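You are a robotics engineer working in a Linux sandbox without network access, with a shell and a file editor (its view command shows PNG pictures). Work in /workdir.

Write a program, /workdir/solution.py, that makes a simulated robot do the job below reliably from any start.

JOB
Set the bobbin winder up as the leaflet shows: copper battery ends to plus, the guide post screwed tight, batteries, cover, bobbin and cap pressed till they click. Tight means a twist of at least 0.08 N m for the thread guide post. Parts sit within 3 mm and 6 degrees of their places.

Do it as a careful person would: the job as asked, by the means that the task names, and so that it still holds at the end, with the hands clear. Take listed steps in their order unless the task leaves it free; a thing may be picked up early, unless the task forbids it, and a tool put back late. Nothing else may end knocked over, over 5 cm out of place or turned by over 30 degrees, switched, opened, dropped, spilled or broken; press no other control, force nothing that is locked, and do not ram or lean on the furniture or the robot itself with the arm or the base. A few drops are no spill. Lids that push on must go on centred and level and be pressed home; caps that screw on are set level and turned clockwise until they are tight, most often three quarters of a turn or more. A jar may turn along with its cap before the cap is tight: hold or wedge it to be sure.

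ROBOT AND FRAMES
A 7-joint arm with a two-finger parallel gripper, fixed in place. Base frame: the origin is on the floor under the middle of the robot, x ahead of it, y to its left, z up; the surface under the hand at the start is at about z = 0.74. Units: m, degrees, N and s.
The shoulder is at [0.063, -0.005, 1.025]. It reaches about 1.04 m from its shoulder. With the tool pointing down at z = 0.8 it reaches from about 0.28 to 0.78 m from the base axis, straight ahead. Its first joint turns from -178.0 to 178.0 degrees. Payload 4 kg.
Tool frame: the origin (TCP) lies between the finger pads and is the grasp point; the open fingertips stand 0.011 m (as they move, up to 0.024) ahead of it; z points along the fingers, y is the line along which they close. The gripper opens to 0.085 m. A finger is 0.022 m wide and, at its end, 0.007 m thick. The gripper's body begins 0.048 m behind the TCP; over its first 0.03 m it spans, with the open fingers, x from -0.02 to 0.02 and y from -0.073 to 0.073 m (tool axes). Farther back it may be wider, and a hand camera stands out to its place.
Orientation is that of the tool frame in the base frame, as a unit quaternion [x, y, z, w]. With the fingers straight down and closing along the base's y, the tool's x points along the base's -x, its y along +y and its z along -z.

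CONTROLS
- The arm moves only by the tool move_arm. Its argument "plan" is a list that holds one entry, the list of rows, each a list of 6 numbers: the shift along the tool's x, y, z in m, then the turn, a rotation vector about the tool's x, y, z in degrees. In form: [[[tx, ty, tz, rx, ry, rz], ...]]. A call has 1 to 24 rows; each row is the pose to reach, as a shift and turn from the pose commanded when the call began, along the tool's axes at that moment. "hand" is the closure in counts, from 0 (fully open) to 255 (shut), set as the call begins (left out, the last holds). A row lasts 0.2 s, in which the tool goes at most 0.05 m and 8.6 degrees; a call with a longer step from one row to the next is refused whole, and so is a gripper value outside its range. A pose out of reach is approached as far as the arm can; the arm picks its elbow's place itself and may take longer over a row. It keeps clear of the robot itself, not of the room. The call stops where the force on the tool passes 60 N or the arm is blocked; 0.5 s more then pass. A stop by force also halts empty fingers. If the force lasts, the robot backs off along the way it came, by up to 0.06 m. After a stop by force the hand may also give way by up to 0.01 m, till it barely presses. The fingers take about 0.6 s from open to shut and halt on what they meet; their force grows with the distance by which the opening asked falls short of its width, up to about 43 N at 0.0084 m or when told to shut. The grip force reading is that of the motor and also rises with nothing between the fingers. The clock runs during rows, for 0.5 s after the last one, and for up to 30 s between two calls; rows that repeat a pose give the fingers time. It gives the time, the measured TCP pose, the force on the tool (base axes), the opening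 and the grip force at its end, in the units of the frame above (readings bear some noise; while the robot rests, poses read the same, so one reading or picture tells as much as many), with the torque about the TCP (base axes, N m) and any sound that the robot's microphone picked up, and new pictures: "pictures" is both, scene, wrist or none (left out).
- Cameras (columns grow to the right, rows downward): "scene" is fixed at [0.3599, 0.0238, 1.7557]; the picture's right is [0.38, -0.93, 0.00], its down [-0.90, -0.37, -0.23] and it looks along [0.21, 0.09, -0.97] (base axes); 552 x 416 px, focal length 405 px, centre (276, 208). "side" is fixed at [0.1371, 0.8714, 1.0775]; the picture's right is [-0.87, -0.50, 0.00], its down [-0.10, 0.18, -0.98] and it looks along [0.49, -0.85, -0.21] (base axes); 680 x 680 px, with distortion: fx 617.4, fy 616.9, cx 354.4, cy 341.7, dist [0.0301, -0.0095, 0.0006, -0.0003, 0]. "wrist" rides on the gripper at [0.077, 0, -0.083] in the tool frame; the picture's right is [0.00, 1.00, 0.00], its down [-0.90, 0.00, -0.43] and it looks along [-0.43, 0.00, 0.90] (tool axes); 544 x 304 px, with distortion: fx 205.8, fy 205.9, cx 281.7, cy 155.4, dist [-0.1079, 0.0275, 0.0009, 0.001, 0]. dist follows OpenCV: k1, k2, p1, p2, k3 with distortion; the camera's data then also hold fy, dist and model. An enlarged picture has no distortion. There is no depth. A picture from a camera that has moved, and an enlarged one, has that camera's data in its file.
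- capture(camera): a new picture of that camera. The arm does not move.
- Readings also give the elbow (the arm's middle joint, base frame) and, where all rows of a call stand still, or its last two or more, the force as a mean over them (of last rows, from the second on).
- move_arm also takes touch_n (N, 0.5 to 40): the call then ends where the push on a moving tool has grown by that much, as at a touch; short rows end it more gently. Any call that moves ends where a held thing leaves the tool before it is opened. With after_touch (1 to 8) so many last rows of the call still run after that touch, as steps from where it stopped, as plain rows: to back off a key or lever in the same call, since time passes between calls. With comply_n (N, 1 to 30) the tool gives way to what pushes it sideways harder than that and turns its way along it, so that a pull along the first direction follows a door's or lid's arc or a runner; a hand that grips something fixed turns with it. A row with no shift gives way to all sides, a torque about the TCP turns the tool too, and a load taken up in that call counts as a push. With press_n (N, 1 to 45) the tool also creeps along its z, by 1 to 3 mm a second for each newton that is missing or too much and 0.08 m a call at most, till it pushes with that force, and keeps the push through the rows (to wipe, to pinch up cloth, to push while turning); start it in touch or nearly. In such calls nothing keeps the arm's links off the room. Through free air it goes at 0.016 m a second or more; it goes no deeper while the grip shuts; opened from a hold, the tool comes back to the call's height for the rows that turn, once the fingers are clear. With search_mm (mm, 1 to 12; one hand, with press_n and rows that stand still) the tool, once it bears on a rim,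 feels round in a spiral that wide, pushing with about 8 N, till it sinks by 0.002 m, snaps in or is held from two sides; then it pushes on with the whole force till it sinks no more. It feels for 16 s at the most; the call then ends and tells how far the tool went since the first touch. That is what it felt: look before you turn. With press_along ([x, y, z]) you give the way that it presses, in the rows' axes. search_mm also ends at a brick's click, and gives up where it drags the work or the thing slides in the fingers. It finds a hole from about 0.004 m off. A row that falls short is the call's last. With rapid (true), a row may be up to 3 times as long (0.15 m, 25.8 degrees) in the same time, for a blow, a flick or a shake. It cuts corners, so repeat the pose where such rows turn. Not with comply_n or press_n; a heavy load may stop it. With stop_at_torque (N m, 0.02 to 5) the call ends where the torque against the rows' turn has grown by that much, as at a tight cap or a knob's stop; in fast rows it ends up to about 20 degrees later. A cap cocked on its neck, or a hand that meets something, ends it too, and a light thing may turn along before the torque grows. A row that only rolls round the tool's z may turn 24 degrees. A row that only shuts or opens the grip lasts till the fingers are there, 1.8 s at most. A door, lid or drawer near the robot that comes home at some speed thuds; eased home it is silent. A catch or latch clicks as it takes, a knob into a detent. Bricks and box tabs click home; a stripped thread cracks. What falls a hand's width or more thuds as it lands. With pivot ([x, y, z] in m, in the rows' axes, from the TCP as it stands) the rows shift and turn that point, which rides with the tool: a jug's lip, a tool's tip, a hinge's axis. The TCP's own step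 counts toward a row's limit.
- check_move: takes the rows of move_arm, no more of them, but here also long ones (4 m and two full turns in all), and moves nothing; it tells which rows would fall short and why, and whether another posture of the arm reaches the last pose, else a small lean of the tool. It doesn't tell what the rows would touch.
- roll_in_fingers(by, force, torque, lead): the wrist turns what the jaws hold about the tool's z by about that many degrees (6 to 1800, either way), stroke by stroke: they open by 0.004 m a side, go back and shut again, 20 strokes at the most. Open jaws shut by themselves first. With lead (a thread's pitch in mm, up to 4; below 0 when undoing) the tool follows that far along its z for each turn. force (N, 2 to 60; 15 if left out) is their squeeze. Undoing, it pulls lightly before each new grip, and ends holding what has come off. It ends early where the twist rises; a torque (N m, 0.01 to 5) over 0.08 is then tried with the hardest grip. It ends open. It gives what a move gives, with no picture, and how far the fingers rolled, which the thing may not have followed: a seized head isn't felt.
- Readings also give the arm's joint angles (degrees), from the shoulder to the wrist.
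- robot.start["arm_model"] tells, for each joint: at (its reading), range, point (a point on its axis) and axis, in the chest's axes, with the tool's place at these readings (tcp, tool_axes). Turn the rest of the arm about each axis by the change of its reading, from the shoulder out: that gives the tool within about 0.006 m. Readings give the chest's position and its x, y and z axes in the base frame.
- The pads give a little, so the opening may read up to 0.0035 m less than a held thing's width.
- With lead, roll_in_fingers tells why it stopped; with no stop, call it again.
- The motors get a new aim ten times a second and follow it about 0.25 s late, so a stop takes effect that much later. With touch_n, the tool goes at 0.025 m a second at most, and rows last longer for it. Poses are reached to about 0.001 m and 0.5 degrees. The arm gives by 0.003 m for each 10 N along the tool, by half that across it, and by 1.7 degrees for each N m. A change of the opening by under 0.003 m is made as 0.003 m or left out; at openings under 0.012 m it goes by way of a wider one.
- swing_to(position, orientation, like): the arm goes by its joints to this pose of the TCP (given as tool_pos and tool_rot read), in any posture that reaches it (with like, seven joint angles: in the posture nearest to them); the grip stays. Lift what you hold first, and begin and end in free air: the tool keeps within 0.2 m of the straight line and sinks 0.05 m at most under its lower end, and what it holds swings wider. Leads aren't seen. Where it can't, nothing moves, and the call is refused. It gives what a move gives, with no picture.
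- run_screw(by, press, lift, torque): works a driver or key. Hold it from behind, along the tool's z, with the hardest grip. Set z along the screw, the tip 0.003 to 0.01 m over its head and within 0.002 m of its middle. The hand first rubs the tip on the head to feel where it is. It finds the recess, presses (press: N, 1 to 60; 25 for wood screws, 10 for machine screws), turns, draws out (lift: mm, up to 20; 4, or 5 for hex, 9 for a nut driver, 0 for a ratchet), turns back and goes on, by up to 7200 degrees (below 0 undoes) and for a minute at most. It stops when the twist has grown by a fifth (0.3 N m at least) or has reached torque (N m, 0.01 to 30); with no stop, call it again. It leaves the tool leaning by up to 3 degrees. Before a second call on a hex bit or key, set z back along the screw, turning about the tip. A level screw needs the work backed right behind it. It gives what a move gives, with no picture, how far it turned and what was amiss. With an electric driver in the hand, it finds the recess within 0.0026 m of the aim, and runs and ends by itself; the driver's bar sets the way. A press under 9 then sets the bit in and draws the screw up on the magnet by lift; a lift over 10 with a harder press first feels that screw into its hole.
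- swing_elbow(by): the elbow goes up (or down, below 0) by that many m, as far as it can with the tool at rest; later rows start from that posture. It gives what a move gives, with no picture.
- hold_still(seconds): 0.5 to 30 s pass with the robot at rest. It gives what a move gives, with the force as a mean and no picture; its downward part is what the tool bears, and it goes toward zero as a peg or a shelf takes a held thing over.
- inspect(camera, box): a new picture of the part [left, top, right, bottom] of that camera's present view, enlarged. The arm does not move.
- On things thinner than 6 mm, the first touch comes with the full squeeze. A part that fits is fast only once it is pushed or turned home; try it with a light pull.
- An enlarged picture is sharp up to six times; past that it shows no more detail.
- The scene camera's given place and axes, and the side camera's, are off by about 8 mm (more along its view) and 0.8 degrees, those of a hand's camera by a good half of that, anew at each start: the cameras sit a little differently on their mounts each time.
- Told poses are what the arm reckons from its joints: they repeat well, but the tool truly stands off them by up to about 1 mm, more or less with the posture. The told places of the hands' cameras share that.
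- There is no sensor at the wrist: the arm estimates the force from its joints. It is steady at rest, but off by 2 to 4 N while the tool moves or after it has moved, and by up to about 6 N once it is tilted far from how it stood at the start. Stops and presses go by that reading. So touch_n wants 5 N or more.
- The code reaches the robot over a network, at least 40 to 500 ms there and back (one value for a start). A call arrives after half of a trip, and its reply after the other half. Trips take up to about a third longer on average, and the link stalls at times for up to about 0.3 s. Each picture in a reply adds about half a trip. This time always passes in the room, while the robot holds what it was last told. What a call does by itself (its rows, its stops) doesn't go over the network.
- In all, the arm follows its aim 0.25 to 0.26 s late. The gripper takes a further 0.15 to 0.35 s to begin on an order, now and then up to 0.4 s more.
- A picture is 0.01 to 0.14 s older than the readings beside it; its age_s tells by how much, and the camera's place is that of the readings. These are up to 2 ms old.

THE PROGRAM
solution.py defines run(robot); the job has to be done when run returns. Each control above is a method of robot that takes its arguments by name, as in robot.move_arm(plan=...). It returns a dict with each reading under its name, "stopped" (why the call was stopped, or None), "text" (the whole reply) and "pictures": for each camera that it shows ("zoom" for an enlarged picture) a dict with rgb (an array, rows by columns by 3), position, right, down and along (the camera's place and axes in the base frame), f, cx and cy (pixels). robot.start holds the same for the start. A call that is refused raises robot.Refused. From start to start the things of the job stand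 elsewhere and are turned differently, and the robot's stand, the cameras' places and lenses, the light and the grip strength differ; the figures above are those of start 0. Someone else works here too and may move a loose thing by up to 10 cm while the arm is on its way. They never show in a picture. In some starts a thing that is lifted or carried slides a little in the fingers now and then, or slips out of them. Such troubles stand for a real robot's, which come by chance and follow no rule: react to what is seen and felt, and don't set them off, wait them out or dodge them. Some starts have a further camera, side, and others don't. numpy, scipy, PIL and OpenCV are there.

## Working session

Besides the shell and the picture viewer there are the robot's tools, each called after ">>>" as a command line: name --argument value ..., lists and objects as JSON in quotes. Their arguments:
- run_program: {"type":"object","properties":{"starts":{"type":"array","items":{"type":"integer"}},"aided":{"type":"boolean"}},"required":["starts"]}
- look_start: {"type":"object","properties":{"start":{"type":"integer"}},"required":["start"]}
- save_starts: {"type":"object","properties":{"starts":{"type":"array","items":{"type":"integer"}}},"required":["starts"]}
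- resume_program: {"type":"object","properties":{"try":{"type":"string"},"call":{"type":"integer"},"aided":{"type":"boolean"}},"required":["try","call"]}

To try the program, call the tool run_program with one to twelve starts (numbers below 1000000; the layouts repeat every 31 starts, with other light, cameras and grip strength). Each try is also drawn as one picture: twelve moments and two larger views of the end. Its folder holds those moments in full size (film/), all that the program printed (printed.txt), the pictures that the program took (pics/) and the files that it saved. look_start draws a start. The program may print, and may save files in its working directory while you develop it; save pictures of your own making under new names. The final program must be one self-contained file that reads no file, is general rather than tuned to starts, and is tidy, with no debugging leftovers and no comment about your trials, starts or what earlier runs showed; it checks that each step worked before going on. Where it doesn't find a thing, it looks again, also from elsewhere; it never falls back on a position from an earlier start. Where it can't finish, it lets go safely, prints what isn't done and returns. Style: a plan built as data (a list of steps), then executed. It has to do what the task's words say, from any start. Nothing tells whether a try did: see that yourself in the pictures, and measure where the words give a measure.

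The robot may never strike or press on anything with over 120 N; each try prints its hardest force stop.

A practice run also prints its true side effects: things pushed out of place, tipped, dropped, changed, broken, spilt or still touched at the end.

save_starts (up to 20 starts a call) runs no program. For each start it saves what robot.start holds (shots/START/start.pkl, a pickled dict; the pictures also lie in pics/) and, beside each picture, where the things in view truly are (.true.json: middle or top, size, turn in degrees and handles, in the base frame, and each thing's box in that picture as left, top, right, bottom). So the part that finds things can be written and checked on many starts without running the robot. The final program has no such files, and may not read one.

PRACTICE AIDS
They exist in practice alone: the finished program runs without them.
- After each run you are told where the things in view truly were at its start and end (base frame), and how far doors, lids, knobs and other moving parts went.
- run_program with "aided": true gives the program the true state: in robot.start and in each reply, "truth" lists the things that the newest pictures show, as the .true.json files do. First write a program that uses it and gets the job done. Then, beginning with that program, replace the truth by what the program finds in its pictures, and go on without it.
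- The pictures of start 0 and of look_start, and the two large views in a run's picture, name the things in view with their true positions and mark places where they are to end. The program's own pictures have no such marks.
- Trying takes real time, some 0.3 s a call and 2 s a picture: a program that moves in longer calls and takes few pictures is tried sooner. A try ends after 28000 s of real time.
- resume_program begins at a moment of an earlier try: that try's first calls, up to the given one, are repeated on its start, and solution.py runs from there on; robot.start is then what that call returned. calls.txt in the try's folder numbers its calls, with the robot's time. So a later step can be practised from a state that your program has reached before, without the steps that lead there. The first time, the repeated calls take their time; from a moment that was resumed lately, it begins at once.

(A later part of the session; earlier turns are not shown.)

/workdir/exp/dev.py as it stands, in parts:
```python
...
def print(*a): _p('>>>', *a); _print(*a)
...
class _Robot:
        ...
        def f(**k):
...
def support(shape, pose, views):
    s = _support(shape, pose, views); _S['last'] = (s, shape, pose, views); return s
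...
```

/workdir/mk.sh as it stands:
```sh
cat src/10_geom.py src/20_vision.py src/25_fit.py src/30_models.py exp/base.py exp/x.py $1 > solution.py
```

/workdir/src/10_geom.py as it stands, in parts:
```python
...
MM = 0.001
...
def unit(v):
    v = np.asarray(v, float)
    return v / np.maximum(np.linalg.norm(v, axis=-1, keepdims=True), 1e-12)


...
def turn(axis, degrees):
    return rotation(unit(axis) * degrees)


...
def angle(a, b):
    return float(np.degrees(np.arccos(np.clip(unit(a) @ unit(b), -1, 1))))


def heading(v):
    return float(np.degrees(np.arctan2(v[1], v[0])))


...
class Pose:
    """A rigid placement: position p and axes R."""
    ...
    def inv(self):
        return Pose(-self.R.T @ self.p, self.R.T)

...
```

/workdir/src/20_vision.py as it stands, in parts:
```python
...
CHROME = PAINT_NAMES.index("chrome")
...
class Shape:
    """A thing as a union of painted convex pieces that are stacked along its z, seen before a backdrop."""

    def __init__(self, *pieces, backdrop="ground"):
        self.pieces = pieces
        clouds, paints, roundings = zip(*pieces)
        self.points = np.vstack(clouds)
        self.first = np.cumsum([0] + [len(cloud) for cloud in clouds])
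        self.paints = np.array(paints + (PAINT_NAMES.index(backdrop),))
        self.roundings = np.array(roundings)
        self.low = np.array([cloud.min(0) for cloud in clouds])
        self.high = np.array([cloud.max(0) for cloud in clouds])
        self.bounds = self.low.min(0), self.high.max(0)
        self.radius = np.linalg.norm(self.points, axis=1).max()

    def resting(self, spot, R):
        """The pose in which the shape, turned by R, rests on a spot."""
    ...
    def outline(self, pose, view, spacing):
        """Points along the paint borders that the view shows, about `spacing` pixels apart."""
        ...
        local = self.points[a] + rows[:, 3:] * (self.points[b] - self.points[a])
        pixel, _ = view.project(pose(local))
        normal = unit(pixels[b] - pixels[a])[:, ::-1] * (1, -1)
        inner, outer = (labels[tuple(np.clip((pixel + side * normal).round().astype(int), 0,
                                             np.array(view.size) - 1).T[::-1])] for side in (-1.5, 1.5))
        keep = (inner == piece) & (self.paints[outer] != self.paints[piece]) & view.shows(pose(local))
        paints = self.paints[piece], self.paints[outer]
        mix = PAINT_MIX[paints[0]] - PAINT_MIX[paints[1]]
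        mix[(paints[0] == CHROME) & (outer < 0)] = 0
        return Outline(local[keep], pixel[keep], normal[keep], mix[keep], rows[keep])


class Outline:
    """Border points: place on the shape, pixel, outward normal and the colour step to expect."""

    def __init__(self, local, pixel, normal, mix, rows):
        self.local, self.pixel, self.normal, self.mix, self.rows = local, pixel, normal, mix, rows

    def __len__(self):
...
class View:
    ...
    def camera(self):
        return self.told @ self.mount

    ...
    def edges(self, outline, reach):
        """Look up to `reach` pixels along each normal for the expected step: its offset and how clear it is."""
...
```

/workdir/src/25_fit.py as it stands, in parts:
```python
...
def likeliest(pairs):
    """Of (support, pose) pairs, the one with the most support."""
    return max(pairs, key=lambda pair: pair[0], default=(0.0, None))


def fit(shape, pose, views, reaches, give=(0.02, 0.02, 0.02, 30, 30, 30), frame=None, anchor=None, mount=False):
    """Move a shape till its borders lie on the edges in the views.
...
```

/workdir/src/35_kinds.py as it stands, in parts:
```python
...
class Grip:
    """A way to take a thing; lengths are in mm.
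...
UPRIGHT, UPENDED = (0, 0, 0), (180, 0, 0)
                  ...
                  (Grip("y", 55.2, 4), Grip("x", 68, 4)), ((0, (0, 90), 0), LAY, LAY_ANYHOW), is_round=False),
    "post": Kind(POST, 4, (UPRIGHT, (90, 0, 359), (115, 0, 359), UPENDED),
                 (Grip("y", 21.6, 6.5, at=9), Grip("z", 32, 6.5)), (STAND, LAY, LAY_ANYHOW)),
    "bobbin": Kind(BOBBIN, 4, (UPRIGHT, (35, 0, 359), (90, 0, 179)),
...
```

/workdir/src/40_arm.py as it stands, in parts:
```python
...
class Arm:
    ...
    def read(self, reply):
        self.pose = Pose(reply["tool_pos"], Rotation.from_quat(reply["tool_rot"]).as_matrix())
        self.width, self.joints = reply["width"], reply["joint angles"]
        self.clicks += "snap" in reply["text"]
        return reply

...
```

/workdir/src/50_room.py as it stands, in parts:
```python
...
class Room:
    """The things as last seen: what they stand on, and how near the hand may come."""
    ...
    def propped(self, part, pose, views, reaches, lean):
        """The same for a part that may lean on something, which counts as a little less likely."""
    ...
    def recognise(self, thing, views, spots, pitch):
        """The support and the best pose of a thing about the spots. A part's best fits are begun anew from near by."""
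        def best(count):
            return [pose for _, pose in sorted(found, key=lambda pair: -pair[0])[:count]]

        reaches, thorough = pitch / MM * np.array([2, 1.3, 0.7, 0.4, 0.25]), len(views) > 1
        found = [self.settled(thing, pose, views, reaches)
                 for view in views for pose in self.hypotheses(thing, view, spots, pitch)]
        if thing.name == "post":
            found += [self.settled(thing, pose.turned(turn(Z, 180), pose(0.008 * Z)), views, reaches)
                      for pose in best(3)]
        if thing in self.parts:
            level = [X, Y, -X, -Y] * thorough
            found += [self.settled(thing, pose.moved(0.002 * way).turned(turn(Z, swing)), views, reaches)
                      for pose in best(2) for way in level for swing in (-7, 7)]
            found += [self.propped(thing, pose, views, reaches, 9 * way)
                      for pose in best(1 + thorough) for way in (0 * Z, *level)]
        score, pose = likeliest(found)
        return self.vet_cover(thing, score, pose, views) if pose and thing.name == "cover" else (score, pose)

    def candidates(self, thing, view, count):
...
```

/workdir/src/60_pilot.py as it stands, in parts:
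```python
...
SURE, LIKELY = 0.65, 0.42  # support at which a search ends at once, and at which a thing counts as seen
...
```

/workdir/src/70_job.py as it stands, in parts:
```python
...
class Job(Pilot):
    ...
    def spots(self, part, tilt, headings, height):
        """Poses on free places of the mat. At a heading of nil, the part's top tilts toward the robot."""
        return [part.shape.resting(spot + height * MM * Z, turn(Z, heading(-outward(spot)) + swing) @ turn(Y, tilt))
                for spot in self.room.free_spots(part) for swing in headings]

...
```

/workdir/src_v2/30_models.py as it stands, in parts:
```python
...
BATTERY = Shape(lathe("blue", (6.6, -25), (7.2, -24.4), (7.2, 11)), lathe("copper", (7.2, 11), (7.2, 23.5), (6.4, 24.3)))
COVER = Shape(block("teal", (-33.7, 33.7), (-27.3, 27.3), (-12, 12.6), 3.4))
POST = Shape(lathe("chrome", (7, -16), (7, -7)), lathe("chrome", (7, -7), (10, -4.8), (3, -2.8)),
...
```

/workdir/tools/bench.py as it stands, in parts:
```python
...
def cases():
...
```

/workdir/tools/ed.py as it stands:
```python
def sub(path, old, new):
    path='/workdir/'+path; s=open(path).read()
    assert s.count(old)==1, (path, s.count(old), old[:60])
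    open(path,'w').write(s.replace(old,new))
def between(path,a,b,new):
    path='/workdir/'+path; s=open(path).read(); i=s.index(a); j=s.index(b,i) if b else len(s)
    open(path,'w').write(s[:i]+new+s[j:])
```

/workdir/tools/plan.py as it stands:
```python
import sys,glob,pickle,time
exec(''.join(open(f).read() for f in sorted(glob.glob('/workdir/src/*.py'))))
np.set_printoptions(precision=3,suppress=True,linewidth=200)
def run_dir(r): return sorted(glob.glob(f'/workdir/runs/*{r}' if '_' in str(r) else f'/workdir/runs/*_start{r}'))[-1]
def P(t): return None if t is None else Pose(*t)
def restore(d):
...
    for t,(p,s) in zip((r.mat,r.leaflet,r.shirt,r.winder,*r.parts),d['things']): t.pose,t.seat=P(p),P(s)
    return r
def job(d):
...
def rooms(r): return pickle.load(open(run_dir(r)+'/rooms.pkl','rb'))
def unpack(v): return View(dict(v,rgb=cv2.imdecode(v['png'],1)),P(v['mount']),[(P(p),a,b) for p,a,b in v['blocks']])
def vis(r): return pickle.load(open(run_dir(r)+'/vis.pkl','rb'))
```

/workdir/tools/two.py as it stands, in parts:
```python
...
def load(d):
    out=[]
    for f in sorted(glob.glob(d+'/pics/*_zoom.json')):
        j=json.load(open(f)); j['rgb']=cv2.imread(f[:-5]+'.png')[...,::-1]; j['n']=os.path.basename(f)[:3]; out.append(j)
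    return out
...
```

View /workdir/v/a.jpg

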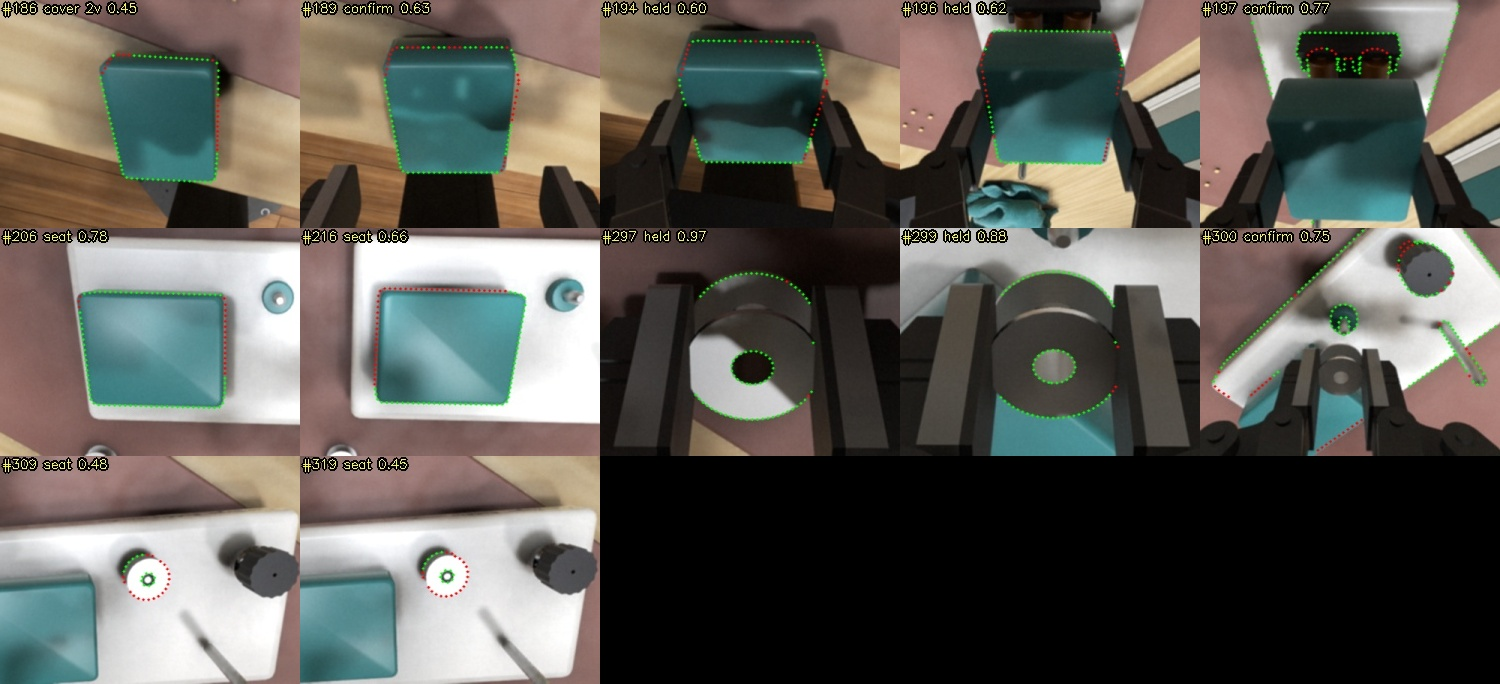

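```bash
cd /workdir && cat tools/bench.py; grep -h "recognise cover" runs/0{16,17,18,19,20,21,22,23,24,28}_*/dev.txt | awk '{print $4, $NF}' | sort -n | head -14 | tr '\n' ';'; echo; for p in battery cover post bobbin spool cap; do echo -n "$p seat: "; grep -h "height_over_seat $p" runs/0{16,17,18,19,20,21,22,23,24,28}_*/dev.txt | awk '{print $4}' | sort -n | head -8 | tr '\n' ' '; echo; echo -n "$p rec: ";  grep -h "recognise $p" runs/0{20,21,22,23,24,28}_*/dev.txt | awk '{print $4}' | sort -n | head -14 | tr '\n' ' '; echo; done
```

```text
# offline benchmark of two-view recognition on all saved cases, with the views in both orders
exec(open('/workdir/tools/plan.py').read())
import multiprocessing as mp, os
cv2.setNumThreads(1)
def cases():
    out=[]
    for f in [f for f in sorted(glob.glob('/workdir/runs/*/vis.pkl')) if '018_start69' not in f]:
        seen=set()
        for d in pickle.load(open(f,'rb')):
            if not d['truth'] or d['name']=='winder' or 'mount' not in d['views'][0]: continue
            t=min(d['truth'],key=lambda t:np.linalg.norm(t['centre']-d['spots'].mean(0)))
            key=(d['name'],tuple(np.round(t['centre'],2)))
            if key in seen or np.linalg.norm((t['centre']-d['spots'].mean(0))[:2])>0.02: continue
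            seen.add(key); out+=[(f.split('/')[-2],d,t,o) for o in (1,-1)]
    return out
def one(c):
    run,d,t,o=c
    r=restore(d['room']); views=[unpack(v) for v in d['views']][::o]
    th=next((p for p in r.parts if p.name==d['name'] and not p.seat),None)
    t0=time.process_time(); sc,p=r.recognise(th,views,d['spots']+(0 if o>0 else np.array([.0007,-.0006,0])),d['pitch'])
    e=(p.p-t['centre'])*1000; tilt=angle(p.axis,Z)
    te=0 if d['name']=='battery' else min(abs(tilt-t['tilt']),abs(180-tilt-t['tilt']) if d['name'] in('spool','bobbin') else 999)
    return run,d['call'],d['name'],o,sc,e,te,time.process_time()-t0
if __name__=='__main__':
    C=[c for c in cases() if len(sys.argv)<2 or c[1]['name'] in sys.argv[1:]]
    with mp.Pool(os.cpu_count()) as p: R=p.map(one,C,chunksize=2)
    for r in R:
        if r[4]<0.55 or np.abs(r[5]).max()>3 or r[6]>5: print(r[0],r[1],r[2],r[3],f"{r[4]:.2f}",r[5].round(1),round(r[6]))
    for n in sorted({r[2] for r in R}):
        s=np.array([r[4] for r in R if r[2]==n]); print(n,len(s),np.percentile(s,[0,5,25,50]).round(2),'cpu',np.mean([r[7] for r in R if r[2]==n]).round(1))
0.39 tt7;0.39 tt8;0.43 tt8;0.43 tt8;0.43 tt8;0.45 tt7;0.45 tt8;0.45 tt8;0.51 tt8;0.54 tt15;0.55 tt0;0.55 tt10;0.55 tt7;0.56 tt8;
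battery seat: 0.53 0.60 0.64 0.65 0.67 0.68 0.68 0.69 
battery rec: 0.08 0.36 0.71 0.72 0.72 0.72 0.73 0.73 0.74 0.74 0.74 0.75 0.75 0.75 
cover seat: 0.66 0.67 0.68 0.68 0.70 0.70 0.71 0.72 
cover rec: 0.39 0.39 0.43 0.45 0.45 0.45 0.54 0.55 0.55 0.56 0.59 0.59 0.60 0.61 
post seat: 0.70 0.74 0.75 0.75 0.76 0.76 0.76 0.76 
post rec: 0.20 0.20 0.20 0.21 0.23 0.23 0.23 0.23 0.23 0.23 0.24 0.24 0.24 0.24 
bobbin seat: 0.45 0.48 0.50 0.51 0.52 0.57 0.57 0.60 
bobbin rec: 0.64 0.64 0.86 0.86 0.87 0.87 0.87 0.87 0.88 0.89 0.89 0.90 0.91 0.91 
spool seat: 0.36 0.38 0.39 0.40 0.42 0.42 0.43 0.43 
spool rec: 0.78 0.79 0.80 0.82 0.82 0.84 0.84 0.84 0.85 0.85 0.86 0.86 0.86 0.86 
cap seat: 0.78 0.81 0.87 0.88 0.89 0.89 0.90 0.91 
cap rec: 0.00 0.87 0.88 0.89 0.90 0.91 0.91 0.91 0.92 0.92 0.93 0.93 0.95 0.95 grep: runs/017_*/dev.txt: No such file or directory
grep: runs/021_*/dev.txt: No such file or directory
grep: runs/017_*/dev.txt: No such file or directory
grep: runs/021_*/dev.txt: No such file or directory
grep: runs/021_*/dev.txt: No such file or directory
grep: runs/017_*/dev.txt: No such file or directory
grep: runs/021_*/dev.txt: No such file or directory
grep: runs/021_*/dev.txt: No such file or directory
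grep: runs/017_*/dev.txt: No such file or directory
grep: runs/021_*/dev.txt: No such file or directory
grep: runs/021_*/dev.txt: No such file or directory
grep: runs/017_*/dev.txt: No such file or directory
grep: runs/021_*/dev.txt: No such file or directory
grep: runs/021_*/dev.txt: No such file or directory
grep: runs/017_*/dev.txt: No such file or directory
grep: runs/021_*/dev.txt: No such file or directory
grep: runs/021_*/dev.txt: No such file or directory
grep: runs/017_*/dev.txt: No such file or directory
grep: runs/021_*/dev.txt: No such file or directory
grep: runs/021_*/dev.txt: No such file or directory
```

```bash
cd /workdir && nproc; OMP_NUM_THREADS=1 timeout 550 python3 tools/bench.py cover 2>&1 | tail -40; cat tools/plan.py | head -30
```

```text
2
019_start63 140 cover 1 0.54 [-0.8 -0.   1.8] 0
019_start63 140 cover -1 0.54 [-0.8 -0.   1.8] 0
023_start81 126 cover 1 0.55 [-0.4 -0.5  1.2] 0
023_start81 126 cover -1 0.55 [-0.4 -0.5  1.2] 0
023_start82 119 cover 1 0.55 [-0.7 -0.1  3.7] 10
023_start82 119 cover -1 0.55 [-0.6 -0.1  3.7] 10
028_start95 155 cover 1 0.39 [-1.8 -2.2 -5. ] 7
028_start95 155 cover -1 0.41 [-1.  -0.4  3.3] 8
cover 86 [0.39 0.55 0.59 0.69] cpu 1.0
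import sys,glob,pickle,time
exec(''.join(open(f).read() for f in sorted(glob.glob('/workdir/src/*.py'))))
np.set_printoptions(precision=3,suppress=True,linewidth=200)
def run_dir(r): return sorted(glob.glob(f'/workdir/runs/*{r}' if '_' in str(r) else f'/workdir/runs/*_start{r}'))[-1]
def P(t): return None if t is None else Pose(*t)
def restore(d):
    r=Room([st.part for st in PLAN]); r.table=d['table']; r.vacated=d.get('vacated',[]); r.plus={y:1 for y in SLOTS}; r.white=np.array([5.489,5.455,5.403])
    for t,(p,s) in zip((r.mat,r.leaflet,r.shirt,r.winder,*r.parts),d['things']): t.pose,t.seat=P(p),P(s)
    return r
def job(d):
    j=Job.__new__(Job); j.room=restore(d); j.hold=None; j.shunned=[]; return j
def rooms(r): return pickle.load(open(run_dir(r)+'/rooms.pkl','rb'))
def unpack(v): return View(dict(v,rgb=cv2.imdecode(v['png'],1)),P(v['mount']),[(P(p),a,b) for p,a,b in v['blocks']])
def vis(r): return pickle.load(open(run_dir(r)+'/vis.pkl','rb'))
```

```bash
cd /workdir && cat > tools/t1.py <<'E'
exec(open('/workdir/tools/plan.py').read())
def draw(view,shape,pose,tag):
    im=np.clip((view.rgb[...,::-1]/255)**0.6*255,0,255).astype(np.uint8).copy()
    o=shape.outline(pose,view,6); d,c=view.edges(o,4)
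    for p,dd,cc in zip(o.pixel,d,c): cv2.circle(im,tuple((p*16).astype(int)),18,(0,255,0) if cc>0.5 and abs(dd)<2 else (0,0,255),-1,cv2.LINE_AA,4)
    cv2.putText(im,tag,(75,14),0,0.5,(0,255,255),1)
    return im[:,72:472]
rows=[]
for run,call in (('028_start95',155),('023_start82',119)):
    d=[x for x in vis(run) if x['call']==call][0]
    r=restore(d['room']); views=[unpack(v) for v in d['views']]; t=d['truth'][0]; print(t)
    got=P(d['got'][1]); best=[]
    for a in range(0,360,30):
        R=turn(turn(Z,a)@X,t['tilt'])@turn(Z,heading(got.R[:,0]))
        p=fit(COVER,Pose(np.array(t['centre'])+[0,0.0005,0.0012],R),views,(2,1.3,.8,.5),(0.001,0.001,0.001,2,2,5))
        best.append((support(COVER,p,views),p))
    s,p=likeliest(best); print(s,(p.p-t['centre'])*1000,angle(p.axis,Z),heading(p.axis))
    rows.append(np.hstack([draw(v,COVER,q,n) for q,n in ((got,'got'),(p,'true')) for v in views]))
cv2.imwrite('v/a.jpg',np.vstack(rows))
E
python3 tools/t1.py
```

```text
{'name': 'battery cover', 'centre': [0.383, 0.09, 0.757], 'size': [0.068, 0.055, 0.024], 'yaw': -164.0, 'tilt': 7, 'foot_top_z': [0.74, 0.774]}
0.5833014401192842 [0.406 0.914 1.48 ] 7.334431252146595 176.32173279706763
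{'name': 'battery cover', 'centre': [0.391, -0.021, 0.757], 'size': [0.068, 0.055, 0.024], 'yaw': -91.0, 'tilt': 10, 'foot_top_z': [0.74, 0.773]}
0.6251459162532753 [0.582 0.378 2.727] 10.181901158256812 179.63098503669795
```

View /workdir/v/a.jpg

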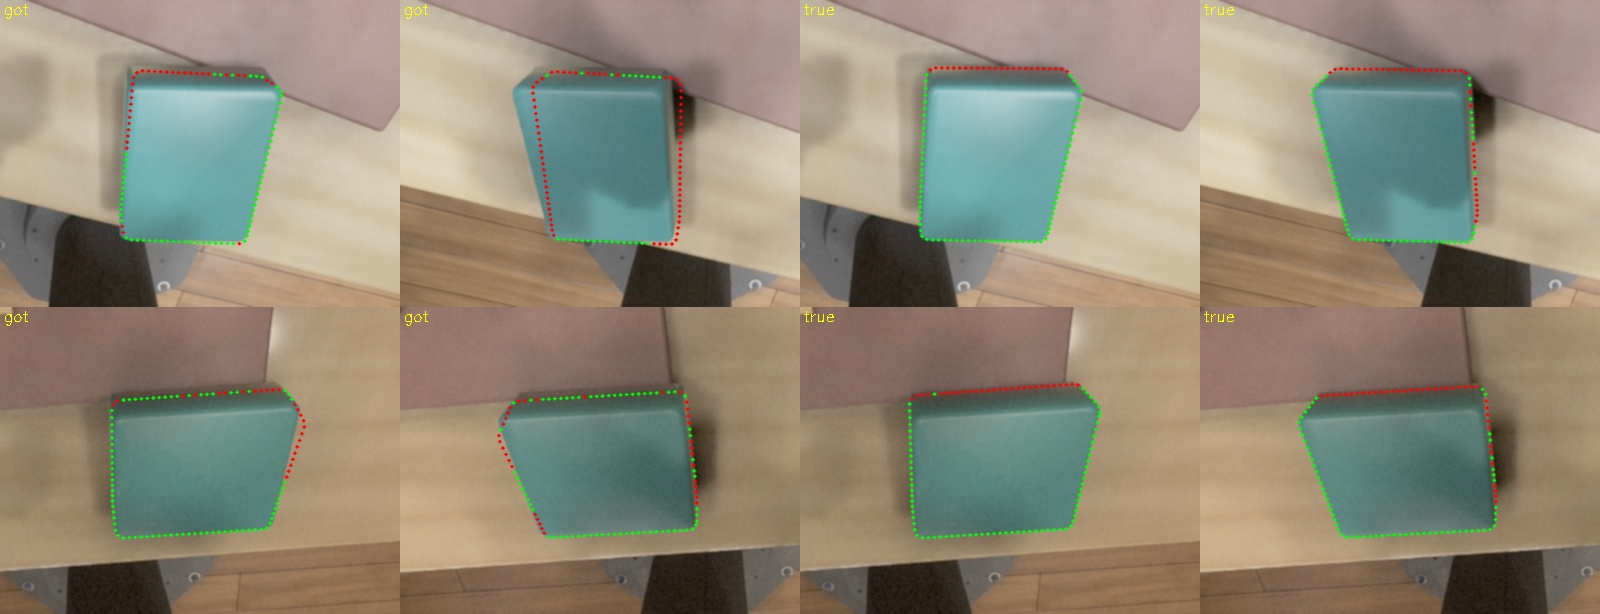

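```bash
cd /workdir && cat > tools/bench2.py <<'E'
exec(open('/workdir/tools/bench.py').read().split("if __name__")[0])
_un=unpack
def run(L):
    global unpack
    def unpack(v):
        w=_un(v); w.lenience=L; return w
    C=[c for c in cases() if c[1]['name'] in sys.argv[2:] and c[3]==1]
    with mp.Pool(2) as p: R=p.map(one,C,chunksize=2)
    for r in R:
        if r[4]<0.55 or np.abs(r[5]).max()>3 or r[6]>4: print('  ',r[0],r[1],r[2],r[3],f"{r[4]:.2f}",r[5].round(1),round(r[6]))
    for n in sorted({r[2] for r in R}):
        s=np.array([r[4] for r in R if r[2]==n]); e=np.array([r[5] for r in R if r[2]==n])
        print(L,n,len(s),np.percentile(s,[0,5,25,50]).round(2),'sd',e.std(0).round(2),'mean',e.mean(0).round(2),'tilt',np.mean([r[6] for r in R if r[2]==n]).round(2))
for L in eval(sys.argv[1]): run(L)
E
OMP_NUM_THREADS=1 timeout 550 python3 tools/bench2.py "(0,0.15,0.25,0.4)" cover 2>&1 | tail -40
```

```text
   019_start63 140 cover 1 0.54 [-0.8 -0.   1.8] 0
   023_start81 126 cover 1 0.55 [-0.4 -0.5  1.2] 0
   023_start82 119 cover 1 0.55 [-0.7 -0.1  3.7] 10
   027_start89 73 cover 1 0.67 [-0.7  0.2  2. ] 4
   028_start95 155 cover 1 0.39 [-1.8 -2.2 -5. ] 7
0 cover 43 [0.39 0.55 0.6  0.68] sd [0.95 0.71 1.42] mean [-0.04  0.15  0.76] tilt 0.77
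   020_start79 129 cover 1 0.66 [-0.6  0.4 -1.3] 4
   023_start82 119 cover 1 0.55 [-0.7 -0.1  3.6] 10
   028_start95 155 cover 1 0.46 [-2.3  0.2  1.4] 1
0.15 cover 43 [0.46 0.55 0.61 0.69] sd [0.97 0.62 1.12] mean [-0.04  0.2   0.92] tilt 0.56
   020_start79 129 cover 1 0.67 [-0.6  0.4 -1.3] 4
   023_start82 119 cover 1 0.57 [-0.7 -0.1  3.6] 10
   024_start89 153 cover 1 0.68 [-0.6  0.7  0.9] 7
   028_start95 155 cover 1 0.43 [-2.2  0.2  1.3] 1
0.25 cover 43 [0.43 0.57 0.64 0.71] sd [0.96 0.6  0.98] mean [0.01 0.2  1.02] tilt 0.76
   020_start79 129 cover 1 0.67 [-0.6  0.4 -1.3] 4
   023_start82 119 cover 1 0.57 [-0.7 -0.1  3.5] 9
   024_start87 214 cover 1 0.64 [1.7 0.5 1.7] 5
   024_start87 274 cover 1 0.62 [ 0.9 -0.4  0.6] 5
   024_start89 153 cover 1 0.69 [-0.6  0.7  0.7] 7
   027_start89 73 cover 1 0.67 [-0.7  0.3  2. ] 4
   028_start95 155 cover 1 0.46 [-0.6 -0.2  3.1] 8
0.4 cover 43 [0.46 0.58 0.67 0.73] sd [0.94 0.6  1.02] mean [0.09 0.19 1.12] tilt 1.25
```

```bash
cd /workdir && cp -r src src_v3 && python3 - <<'E'
exec(open('tools/ed.py').read())
sub('src/50_room.py','''            found += [self.propped(thing, pose, views, reaches, 9 * way)
                      for pose in best(1 + thorough) for way in (0 * Z, *level)]
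''','''            found += [self.propped(thing, pose, views, reaches, 9 * way)
                      for pose in best(1 + thorough) for way in (0 * Z, *level)]
            for _ in range(2 if thorough and likeliest(found)[0] < SURE else 0):
                found += [self.propped(thing, pose, views, reaches[-3:], 5 * way) for pose in best(2) for way in level]
''')
E
OMP_NUM_THREADS=1 timeout 550 python3 tools/bench2.py "(0,)" cover 2>&1 | tail -40
```

```text
   019_start63 140 cover 1 0.54 [-0.8 -0.   1.8] 0
   023_start81 126 cover 1 0.55 [-0.4 -0.5  1.2] 0
   023_start82 119 cover 1 0.56 [-0.3  0.1  6.1] 14
   027_start89 73 cover 1 0.67 [-0.7  0.2  2. ] 4
   028_start95 155 cover 1 0.42 [-2.5  0.1  1.2] 1
0 cover 43 [0.42 0.55 0.6  0.68] sd [0.98 0.61 1.29] mean [-0.04  0.2   0.97] tilt 0.69
```

```bash
cd /workdir && cp src_v3/50_room.py src/ && cat > tools/bench3.py <<'E'
src=open('/workdir/tools/bench2.py').read().split("for L in eval")[0]
exec(src)
_ol=COVER.outline
def ol(pose,view,spacing):
    o=_ol(pose,view,spacing)
    if len(o):
        low=(o.local@pose.R[2])<-8*MM
        if MODE==1: o.mix[low]=0
        if MODE==2:
            # only where the side wall is seen at a grazing angle
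            eye=pose.inv(view.camera.p); ray=unit(eye-o.local)
            n=np.where((np.abs(o.local[:,0])-0.0337>np.abs(o.local[:,1])-0.0273)[:,None],np.sign(o.local)*X,np.sign(o.local)*Y)
            o.mix[low&(np.sum(ray*n,1)<0.35)]=0
    return o
COVER.outline=ol
for MODE in (1,2): print('mode',MODE); run(0)
E
OMP_NUM_THREADS=1 timeout 550 python3 tools/bench3.py x cover 2>&1 | tail -40
```

```text
mode 1
   022_start85 119 cover 1 0.85 [1.3 0.8 3.4] 1
   028_start95 155 cover 1 0.53 [0.4 0.9 1.5] 0
0 cover 43 [0.53 0.56 0.73 0.81] sd [0.85 0.57 0.71] mean [0.17 0.2  1.12] tilt 0.35
mode 2
   022_start85 119 cover 1 0.85 [1.3 0.8 3.4] 1
   028_start95 155 cover 1 0.53 [0.4 0.9 1.5] 0
0 cover 43 [0.53 0.56 0.73 0.81] sd [0.85 0.57 0.71] mean [0.17 0.2  1.12] tilt 0.35
```

```bash
cd /workdir && python3 - <<'E'
exec(open('tools/ed.py').read())
sub('src/20_vision.py','''    """A thing as a union of painted convex pieces that are stacked along its z, seen before a backdrop."""

    def __init__(self, *pieces, backdrop="ground"):
        self.pieces = pieces
''','''    """A thing as a union of painted convex pieces that are stacked along its z, seen before a backdrop.

    Lower than `sheen` mm under its origin it mirrors the ground, so its borders there may be of any colour.
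    """

    def __init__(self, *pieces, backdrop="ground", sheen=np.inf):
        self.pieces, self.sheen = pieces, sheen
''')
sub('src/20_vision.py','''        mix[(paints[0] == CHROME) & (outer < 0)] = 0
        return Outline(local[keep], pixel[keep], normal[keep], mix[keep], rows[keep])
''','''        mix[(paints[0] == CHROME) & (outer < 0) | (local @ pose.R[2] < -self.sheen * MM)] = 0
        return Outline(local[keep], pixel[keep], normal[keep], mix[keep])
''')
sub('src/20_vision.py','''    def __init__(self, local, pixel, normal, mix, rows):
        self.local, self.pixel, self.normal, self.mix, self.rows = local, pixel, normal, mix, rows
''','''    def __init__(self, local, pixel, normal, mix):
        self.local, self.pixel, self.normal, self.mix = local, pixel, normal, mix
''')
sub('src/30_models.py','(-12, 12.6), 3.4))','(-12, 12.6), 3.4), sheen=8)')
E
grep -n "\.rows" src/*.py exp/dev.py; awk 'length>120{print FILENAME":"FNR": "$0}' src/*.py; OMP_NUM_THREADS=1 timeout 550 python3 tools/bench.py cover 2>&1 | tail
```

```text
src/25_fit.py:70:             state = np.r_[pose.p - anchor.p, np.radians(turn_of(pose.R @ anchor.R.T)), own.p, np.radians(turn_of(own.R))]
src/30_models.py:34: BATTERY = Shape(lathe("blue", (6.6, -25), (7.2, -24.4), (7.2, 11)), lathe("copper", (7.2, 11), (7.2, 23.5), (6.4, 24.3)))
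src/40_arm.py:74:     return [heading(wrist), angle(wrist, Z) - at_shoulder, 0, at_shoulder + at_wrist, 0, heading(hand[::-2]), stance(pose)[5]]
src/60_pilot.py:177:                       *(self.viewpoints(middle, 0.22, [side]) or self.viewpoints(middle, 0.27, [side / 2]) for side in (80, -80))):
src/60_pilot.py:179:         winder.pose = fit(WINDER, winder.pose, views, (22, 16, 11, 7, 4, 2, 1), (0.02, 0.02, 3e-4, 0.1, 0.1, 10), mount=True)
src/70_job.py:242:         winder.pose = fit(self.room.looks(winder), winder.pose, views, (5, 3, 1.5, 0.8, 0.5), (0.01, 0.01, 0.002, 1, 1, 5))
src/70_job.py:255:         tool = self.easiest([(angle(t.axis, -Z) / 5, t if screwed else Pose(top, t.R), None) for t in tools], [opening], part)[1]
020_start77 104 cover -1 0.36 [10.   1.1 21.7] 82
022_start85 119 cover 1 0.85 [1.3 0.8 3.4] 1
022_start85 119 cover -1 0.85 [1.3 0.8 3.4] 1
023_start82 119 cover -1 0.41 [ 5.  -9.6 17.7] 80
028_start95 155 cover 1 0.53 [0.4 0.9 1.5] 0
028_start95 155 cover -1 0.53 [0.4 0.9 1.5] 0
cover 86 [0.36 0.55 0.72 0.81] cpu 1.1
```

```bash
cd /workdir && cat > tools/t2.py <<'E'
exec(open('/workdir/tools/plan.py').read())
_s,_p=Room.settled,Room.propped
def show(tag,f):
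    def g(s,th,pose,*a):
        r=f(s,th,pose,*a); print(tag,f"{angle(pose.axis,Z):.0f}->{angle(r[1].axis,Z):.0f}:{r[0]:.2f}",((r[1].p-T)*1000).round(),end='; '); return r
    return g
Room.settled,Room.propped=show('s',_s),show('p',_p)
for run,call in (('020_start77',104),('023_start82',119)):
    d=[x for x in vis(run) if x['call']==call][0]
    r=restore(d['room']); views=[unpack(v) for v in d['views']][::-1]; T=np.array(d['truth'][0]['centre']); print(d['truth'][0])
    r.recognise(r.parts[2],views,d['spots']+np.array([.0007,-.0006,0]),d['pitch']); print()
E
python3 tools/t2.py
```

```text
{'name': 'battery cover', 'centre': [0.692, -0.035, 0.759], 'size': [0.068, 0.055, 0.024], 'yaw': 19.0, 'tilt': 9, 'foot_top_z': [0.74, 0.777]}
s 0->0:0.31 [-2.  1. -7.]; s 90->90:0.29 [ 3.  2. 15.]; s 90->90:0.30 [-4.  5.  9.]; s 90->90:0.11 [ 5. -4.  9.]; s 0->0:0.31 [-2.  1. -7.]; s 90->90:0.32 [ 9. -1. 15.]; s 90->90:0.32 [ 9. -1. 15.]; s 90->90:0.32 [ 9. -1. 15.]; s 90->90:0.15 [ 8.  2. 15.]; s 90->90:0.17 [ 8.  0. 15.]; s 90->90:0.25 [ 8. -1. 15.]; s 90->90:0.23 [ 6. -2. 15.]; s 90->90:0.32 [ 9. -1. 15.]; s 90->90:0.32 [ 9. -1. 15.]; s 0->0:0.21 [-1.  2. -6.]; s 0->0:0.32 [-2.  1. -6.]; s 0->0:0.32 [-2.  1. -6.]; s 0->0:0.32 [-2.  1. -6.]; s 0->0:0.32 [-2.  1. -6.]; s 0->0:0.32 [-2.  1. -6.]; s 0->0:0.31 [-2.  1. -6.]; s 0->0:0.32 [-2.  1. -6.]; p 90->86:0.29 [ 8.  1. 17.]; p 90->91:0.36 [10.  1. 22.]; p 90->84:0.29 [ 7.  2. 18.]; p 90->94:0.34 [10. -1. 22.]; p 90->96:0.27 [ 7. -4. 20.]; p 90->86:0.29 [ 8.  1. 17.]; p 90->91:0.36 [10.  1. 22.]; p 90->84:0.29 [ 7.  2. 18.]; p 90->93:0.35 [ 9. -0. 22.]; p 90->96:0.27 [ 7. -3. 20.]; 
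{'name': 'battery cover', 'centre': [0.391, -0.021, 0.757], 'size': [0.068, 0.055, 0.024], 'yaw': -91.0, 'tilt': 10, 'foot_top_z': [0.74, 0.773]}
s 0->0:0.27 [ 1.  0. -4.]; s 90->90:0.40 [ 5. -9. 18.]; s 90->90:0.40 [ 4. -9. 18.]; s 0->0:0.26 [-0. -0. -4.]; s 90->90:0.40 [ 5.  9. 18.]; s 90->90:0.40 [ 5.  9. 18.]; s 90->90:0.39 [ 5. -9. 18.]; s 90->90:0.41 [  5. -10.  18.]; s 90->90:0.39 [ 5. -6. 18.]; s 90->90:0.39 [ 5. -6. 18.]; s 90->90:0.40 [ 5. -9. 18.]; s 90->90:0.41 [  5. -10.  18.]; s 90->90:0.41 [ 5. -9. 18.]; s 90->90:0.41 [  5. -10.  18.]; s 90->90:0.39 [ 4. -9. 18.]; s 90->90:0.41 [  4. -10.  18.]; s 90->90:0.39 [ 4. -6. 18.]; s 90->90:0.39 [ 4. -6. 18.]; s 90->90:0.40 [ 4. -9. 18.]; s 90->90:0.41 [  4. -10.  18.]; s 90->90:0.41 [ 4. -9. 18.]; s 90->90:0.41 [  4. -10.  18.]; p 90->92:0.11 [ 5. -8. 19.]; p 90->91:0.31 [ 6. -8. 19.]; p 90->91:0.33 [ 6. -8. 19.]; p 90->89:0.31 [  7. -11.  24.]; p 90->99:0.20 [ 3. -8. 24.]; p 90->88:0.11 [ 4. -8. 19.]; p 90->89:0.33 [ 5. -8. 19.]; p 90->89:0.33 [ 5. -8. 19.]; p 90->91:0.30 [  7. -11.  24.]; p 90->81:0.21 [ 2. -8. 24.]; 
```

```bash
cd /workdir && python3 - <<'E'
exec(open('tools/ed.py').read())
sub('src/50_room.py','''        """The support and the best pose of a thing about the spots. A part's best fits are begun anew from near by."""
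        def best(count):
            return [pose for _, pose in sorted(found, key=lambda pair: -pair[0])[:count]]
''','''        """The support and the best pose of a thing about the spots. A part's best fits are begun anew from near by."""
        def best(count):
            poses = []
            for _, pose in sorted(found, key=lambda pair: -pair[0]):
                if all(angle(pose.axis, other.axis) > 20 for other in poses):
                    poses.append(pose)
            return poses[:count]
''')
sub('src/50_room.py','for pose in best(1 + thorough) for way in (0 * Z, *level)]','for pose in best(1 + 2 * thorough) for way in (0 * Z, *level)]')
E
(OMP_NUM_THREADS=1 timeout 570 python3 tools/bench.py 2>&1 | tail -40)
```

```text
022_start85 119 cover 1 0.85 [1.3 0.8 3.4] 1
022_start85 119 cover -1 0.85 [1.3 0.8 3.4] 1
023_start82 93 battery 1 0.74 [0.5 0.7 3. ] 0
023_start82 93 battery -1 0.74 [0.5 0.7 3. ] 0
023_start82 168 post 1 0.68 [0.5 0.5 3. ] 0
023_start82 255 spool 1 0.78 [0.5 1.1 3.5] 0
023_start82 255 spool -1 0.78 [0.5 1.1 3.5] 0
024_start92 225 post 1 0.49 [15.4  5.4  6.5] 38
024_start92 225 post -1 0.41 [ 3.1 10.9  1. ] 13
028_start95 155 cover 1 0.53 [0.4 0.9 1.5] 0
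028_start95 155 cover -1 0.53 [0.4 0.9 1.5] 0
battery 144 [0.7  0.72 0.77 0.8 ] cpu 0.9
bobbin 64 [0.6  0.7  0.88 0.92] cpu 1.6
cap 62 [0.87 0.88 0.91 0.95] cpu 1.9
cover 86 [0.53 0.56 0.73 0.81] cpu 1.1
post 154 [0.41 0.67 0.73 0.77] cpu 2.5
spool 80 [0.78 0.78 0.84 0.86] cpu 0.7
```

```bash
cd /workdir && grep -E "^[0-9]+#2[0-6][0-9] " runs/024_start92/dev.txt | cut -c1-150 | head -24; cat > tools/t3.py <<'E'
exec(open('/workdir/tools/t1.py').read().split("rows=[]")[0])
run,call=sys.argv[1],int(sys.argv[2])
d=[x for x in vis(run) if x['call']==call][0]
r=restore(d['room']); views=[unpack(v) for v in d['views']]; print(d['truth'])
th=next(p for p in r.parts if p.name==d['name'] and not p.seat)
s,p=r.recognise(th,views,d['spots'],d['pitch'])
cv2.imwrite('v/a.jpg',np.hstack([draw(v,th.shape,q,n) for q,n in ((P(d['got'][1]),f"got {d['got'][0]:.2f}"),(p,f'now {s:.2f}')) for v in views]))
E
python3 tools/t3.py 024_start92 225
```

```text
306#200 set_down (544 196 835) t50 r59 
310#204 recognise post 0.77 (541 180 765) t0 az165 err(-1.0 0.4 0.3) tt0 
310#204 way_for post direct (541 180 791) t0 r-3 slant0 w22/33 
316#207 confirm post True 0.78 (0.1 -0.1 -0.0) 0.8 
322#212 DROP post (541 180 790)
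327#216 >>> screw the guide post tight: the part has slipped out of the fingers
332#221 seek post 68 (561 187 766) t115 az16 err(0.8 0.3 6.6) tt77 
339#225 recognise post 0.49 (575 192 765) t115 az-161 err(15.4 5.4 6.5) tt77 
339#225 way_for post via mat (552 190 775) t62 r-0 slant55 w22/27 
349#229 confirm post True 0.56 (0.6 0.3 0.0) 1.1 
356#234 pick 0.48 d(-2.0 -0.1 0.9) -9.8 w21.6 
364#237 check_hold 0.54 d(-1.1 0.2 -0.7) -1.5 w21.6 
369#239 feel 6N none goal(-0.1 0.5 -0.3) 
372#241 set_down (656 -27 822) t53 r-88 
378#245 recognise post 0.69 (655 -4 766) t180 az-110 err(-0.6 0.5 0.8) tt180 
378#245 way_for post via mat (650 8 773) t55 r-66 slant125 w22/33 [10s]
397#249 confirm post True 0.60 (-0.1 -0.1 -0.0) 5.0 
404#254 !! move_arm ['stopped in row 5: the held thing left the tool; the commanded pose is now the measured one'] w 0.0 q (33 56 12 92 63 52 -137)
404#254 >>> screw the guide post tight: the part has slipped out of the fingers
408#258 seek post 91 (679 14 760) t90 az-140 err(-0.2 -0.0 -0.1) tt90 
415#262 recognise post 0.83 (678 15 760) t90 az-141 err(-0.8 0.9 0.1) tt90 
415#262 way_for post via mat (663 2 775) t40 r39 slant50 w22/33 
428#266 confirm post True 0.81 (-0.3 -0.0 -0.0) -0.1 
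[{'name': 'thread guide post', 'centre': [0.56, 0.187, 0.759], 'size': [0.022, 0.022, 0.032], 'yaw': 92.0, 'tilt': 77, 'foot_top_z': [0.741, 0.778]}]
```

View /workdir/v/a.jpg

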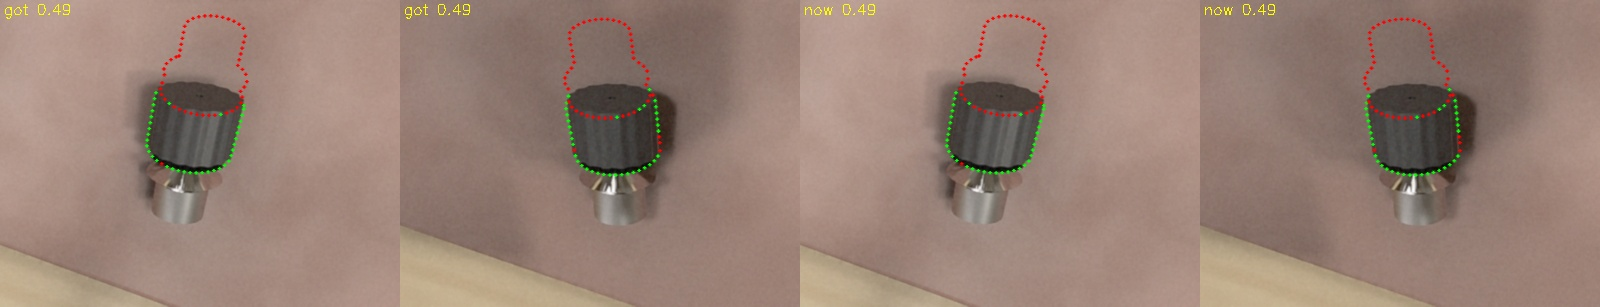

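```bash
cd /workdir && python3 - <<'E'
exec(open('tools/ed.py').read())
sub('src/35_kinds.py','(UPRIGHT, (90, 0, 359), (115, 0, 359), UPENDED),\n                 (Grip("y", 21.6','(UPRIGHT, (77, 0, 359), (90, 0, 359), (115, 0, 359), UPENDED),\n                 (Grip("y", 21.6')
E
python3 - <<'E'
import pickle,glob,collections
c=collections.Counter()
for f in glob.glob('/workdir/runs/*/vis.pkl'):
    seen=set()
    for d in pickle.load(open(f,'rb')):
        for t in d['truth'] or []:
            k=(d['name'],tuple(t['centre']))
            if k not in seen and d['name']!='battery': seen.add(k); c[d['name'],t['tilt']]+=1
print(sorted(c.items()))
E
(OMP_NUM_THREADS=1 timeout 570 python3 tools/bench.py post 2>&1 | tail -40)
```

```text
[(('bobbin', 0), 30), (('bobbin', 29), 1), (('bobbin', 37), 1), (('cap', 0), 32), (('cap', 33), 1), (('cover', 0), 28), (('cover', 7), 2), (('cover', 8), 6), (('cover', 9), 1), (('cover', 10), 2), (('cover', 15), 1), (('cover', 19), 1), (('cover', 90), 1), (('cover', 180), 8), (('post', 0), 30), (('post', 77), 1), (('post', 81), 1), (('post', 90), 40), (('post', 93), 2), (('post', 101), 1), (('post', 112), 2), (('post', 180), 2), (('spool', 0), 28), (('spool', 90), 9), (('spool', 180), 3)]
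023_start82 168 post 1 0.68 [0.5 0.5 3. ] 0
post 154 [0.61 0.67 0.74 0.77] cpu 3.3
```

```bash
cd /workdir && grep -H "MOVED" runs/0{16,18,19,20,22,23,28}_*/dev.txt | sed 's/runs\///; s/\/dev.txt//' | cut -c1-120; grep -h ">>>" runs/0{16,18,19,20,22,23,28}_*/dev.txt | cut -d'>' -f4 | sed 's/^[^:]*: //' | sort | uniq -c | sort -rn | head -20
```

```text
016_start67:432#196 MOVED empty bobbin (476 117 755) (489 61 755)
016_start71:163#104 MOVED bobbin winder (665 123 791) (670 129 791)
018_start65:611#401 MOVED winding spool (534 383 755) (615 429 755)
019_start69:255#149 MOVED thread guide post (698 315 760) (662 412 760)
020_start77:487#252 MOVED spool cap (388 429 748) (393 472 748)
020_start77:487#253 MOVED spool cap (393 472 748) (397 508 748)
020_start77:489#254 MOVED spool cap (397 508 748) (399 526 748)
     30  All steps are done.
     14 the post cannot be reached
     11 the bobbin has shifted in the fingers
      8 the part has slipped out of the fingers
      8 the battery was not gripped as planned
      8 the battery could not be turned the right way
      6 a pose was out of reach
      5 press the first battery in, copper end to plus; press the second battery in, copper end to plus; press the cover on; screw the guide post tight; press the bobbin on its spindle; put the spool on its pin; press the cap on
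      4 the battery would not enter its seat
      4 screw the guide post tight; press the bobbin on its spindle; put the spool on its pin; press the cap on
      4 a pose was out of reach.
      3 the battery was not found
      2 the post was not found
      2 the post is no longer where it was
      2 the bobbin has shifted in the fingers.
      2 the battery could not be turned the right way.
      2 the arm could not swing round
      2 stopped in row 5: the held thing left the tool; the commanded pose is now the measured one
      2 press the bobbin on its spindle; put the spool on its pin; press the cap on
      1 there is no room to set the battery down.
```

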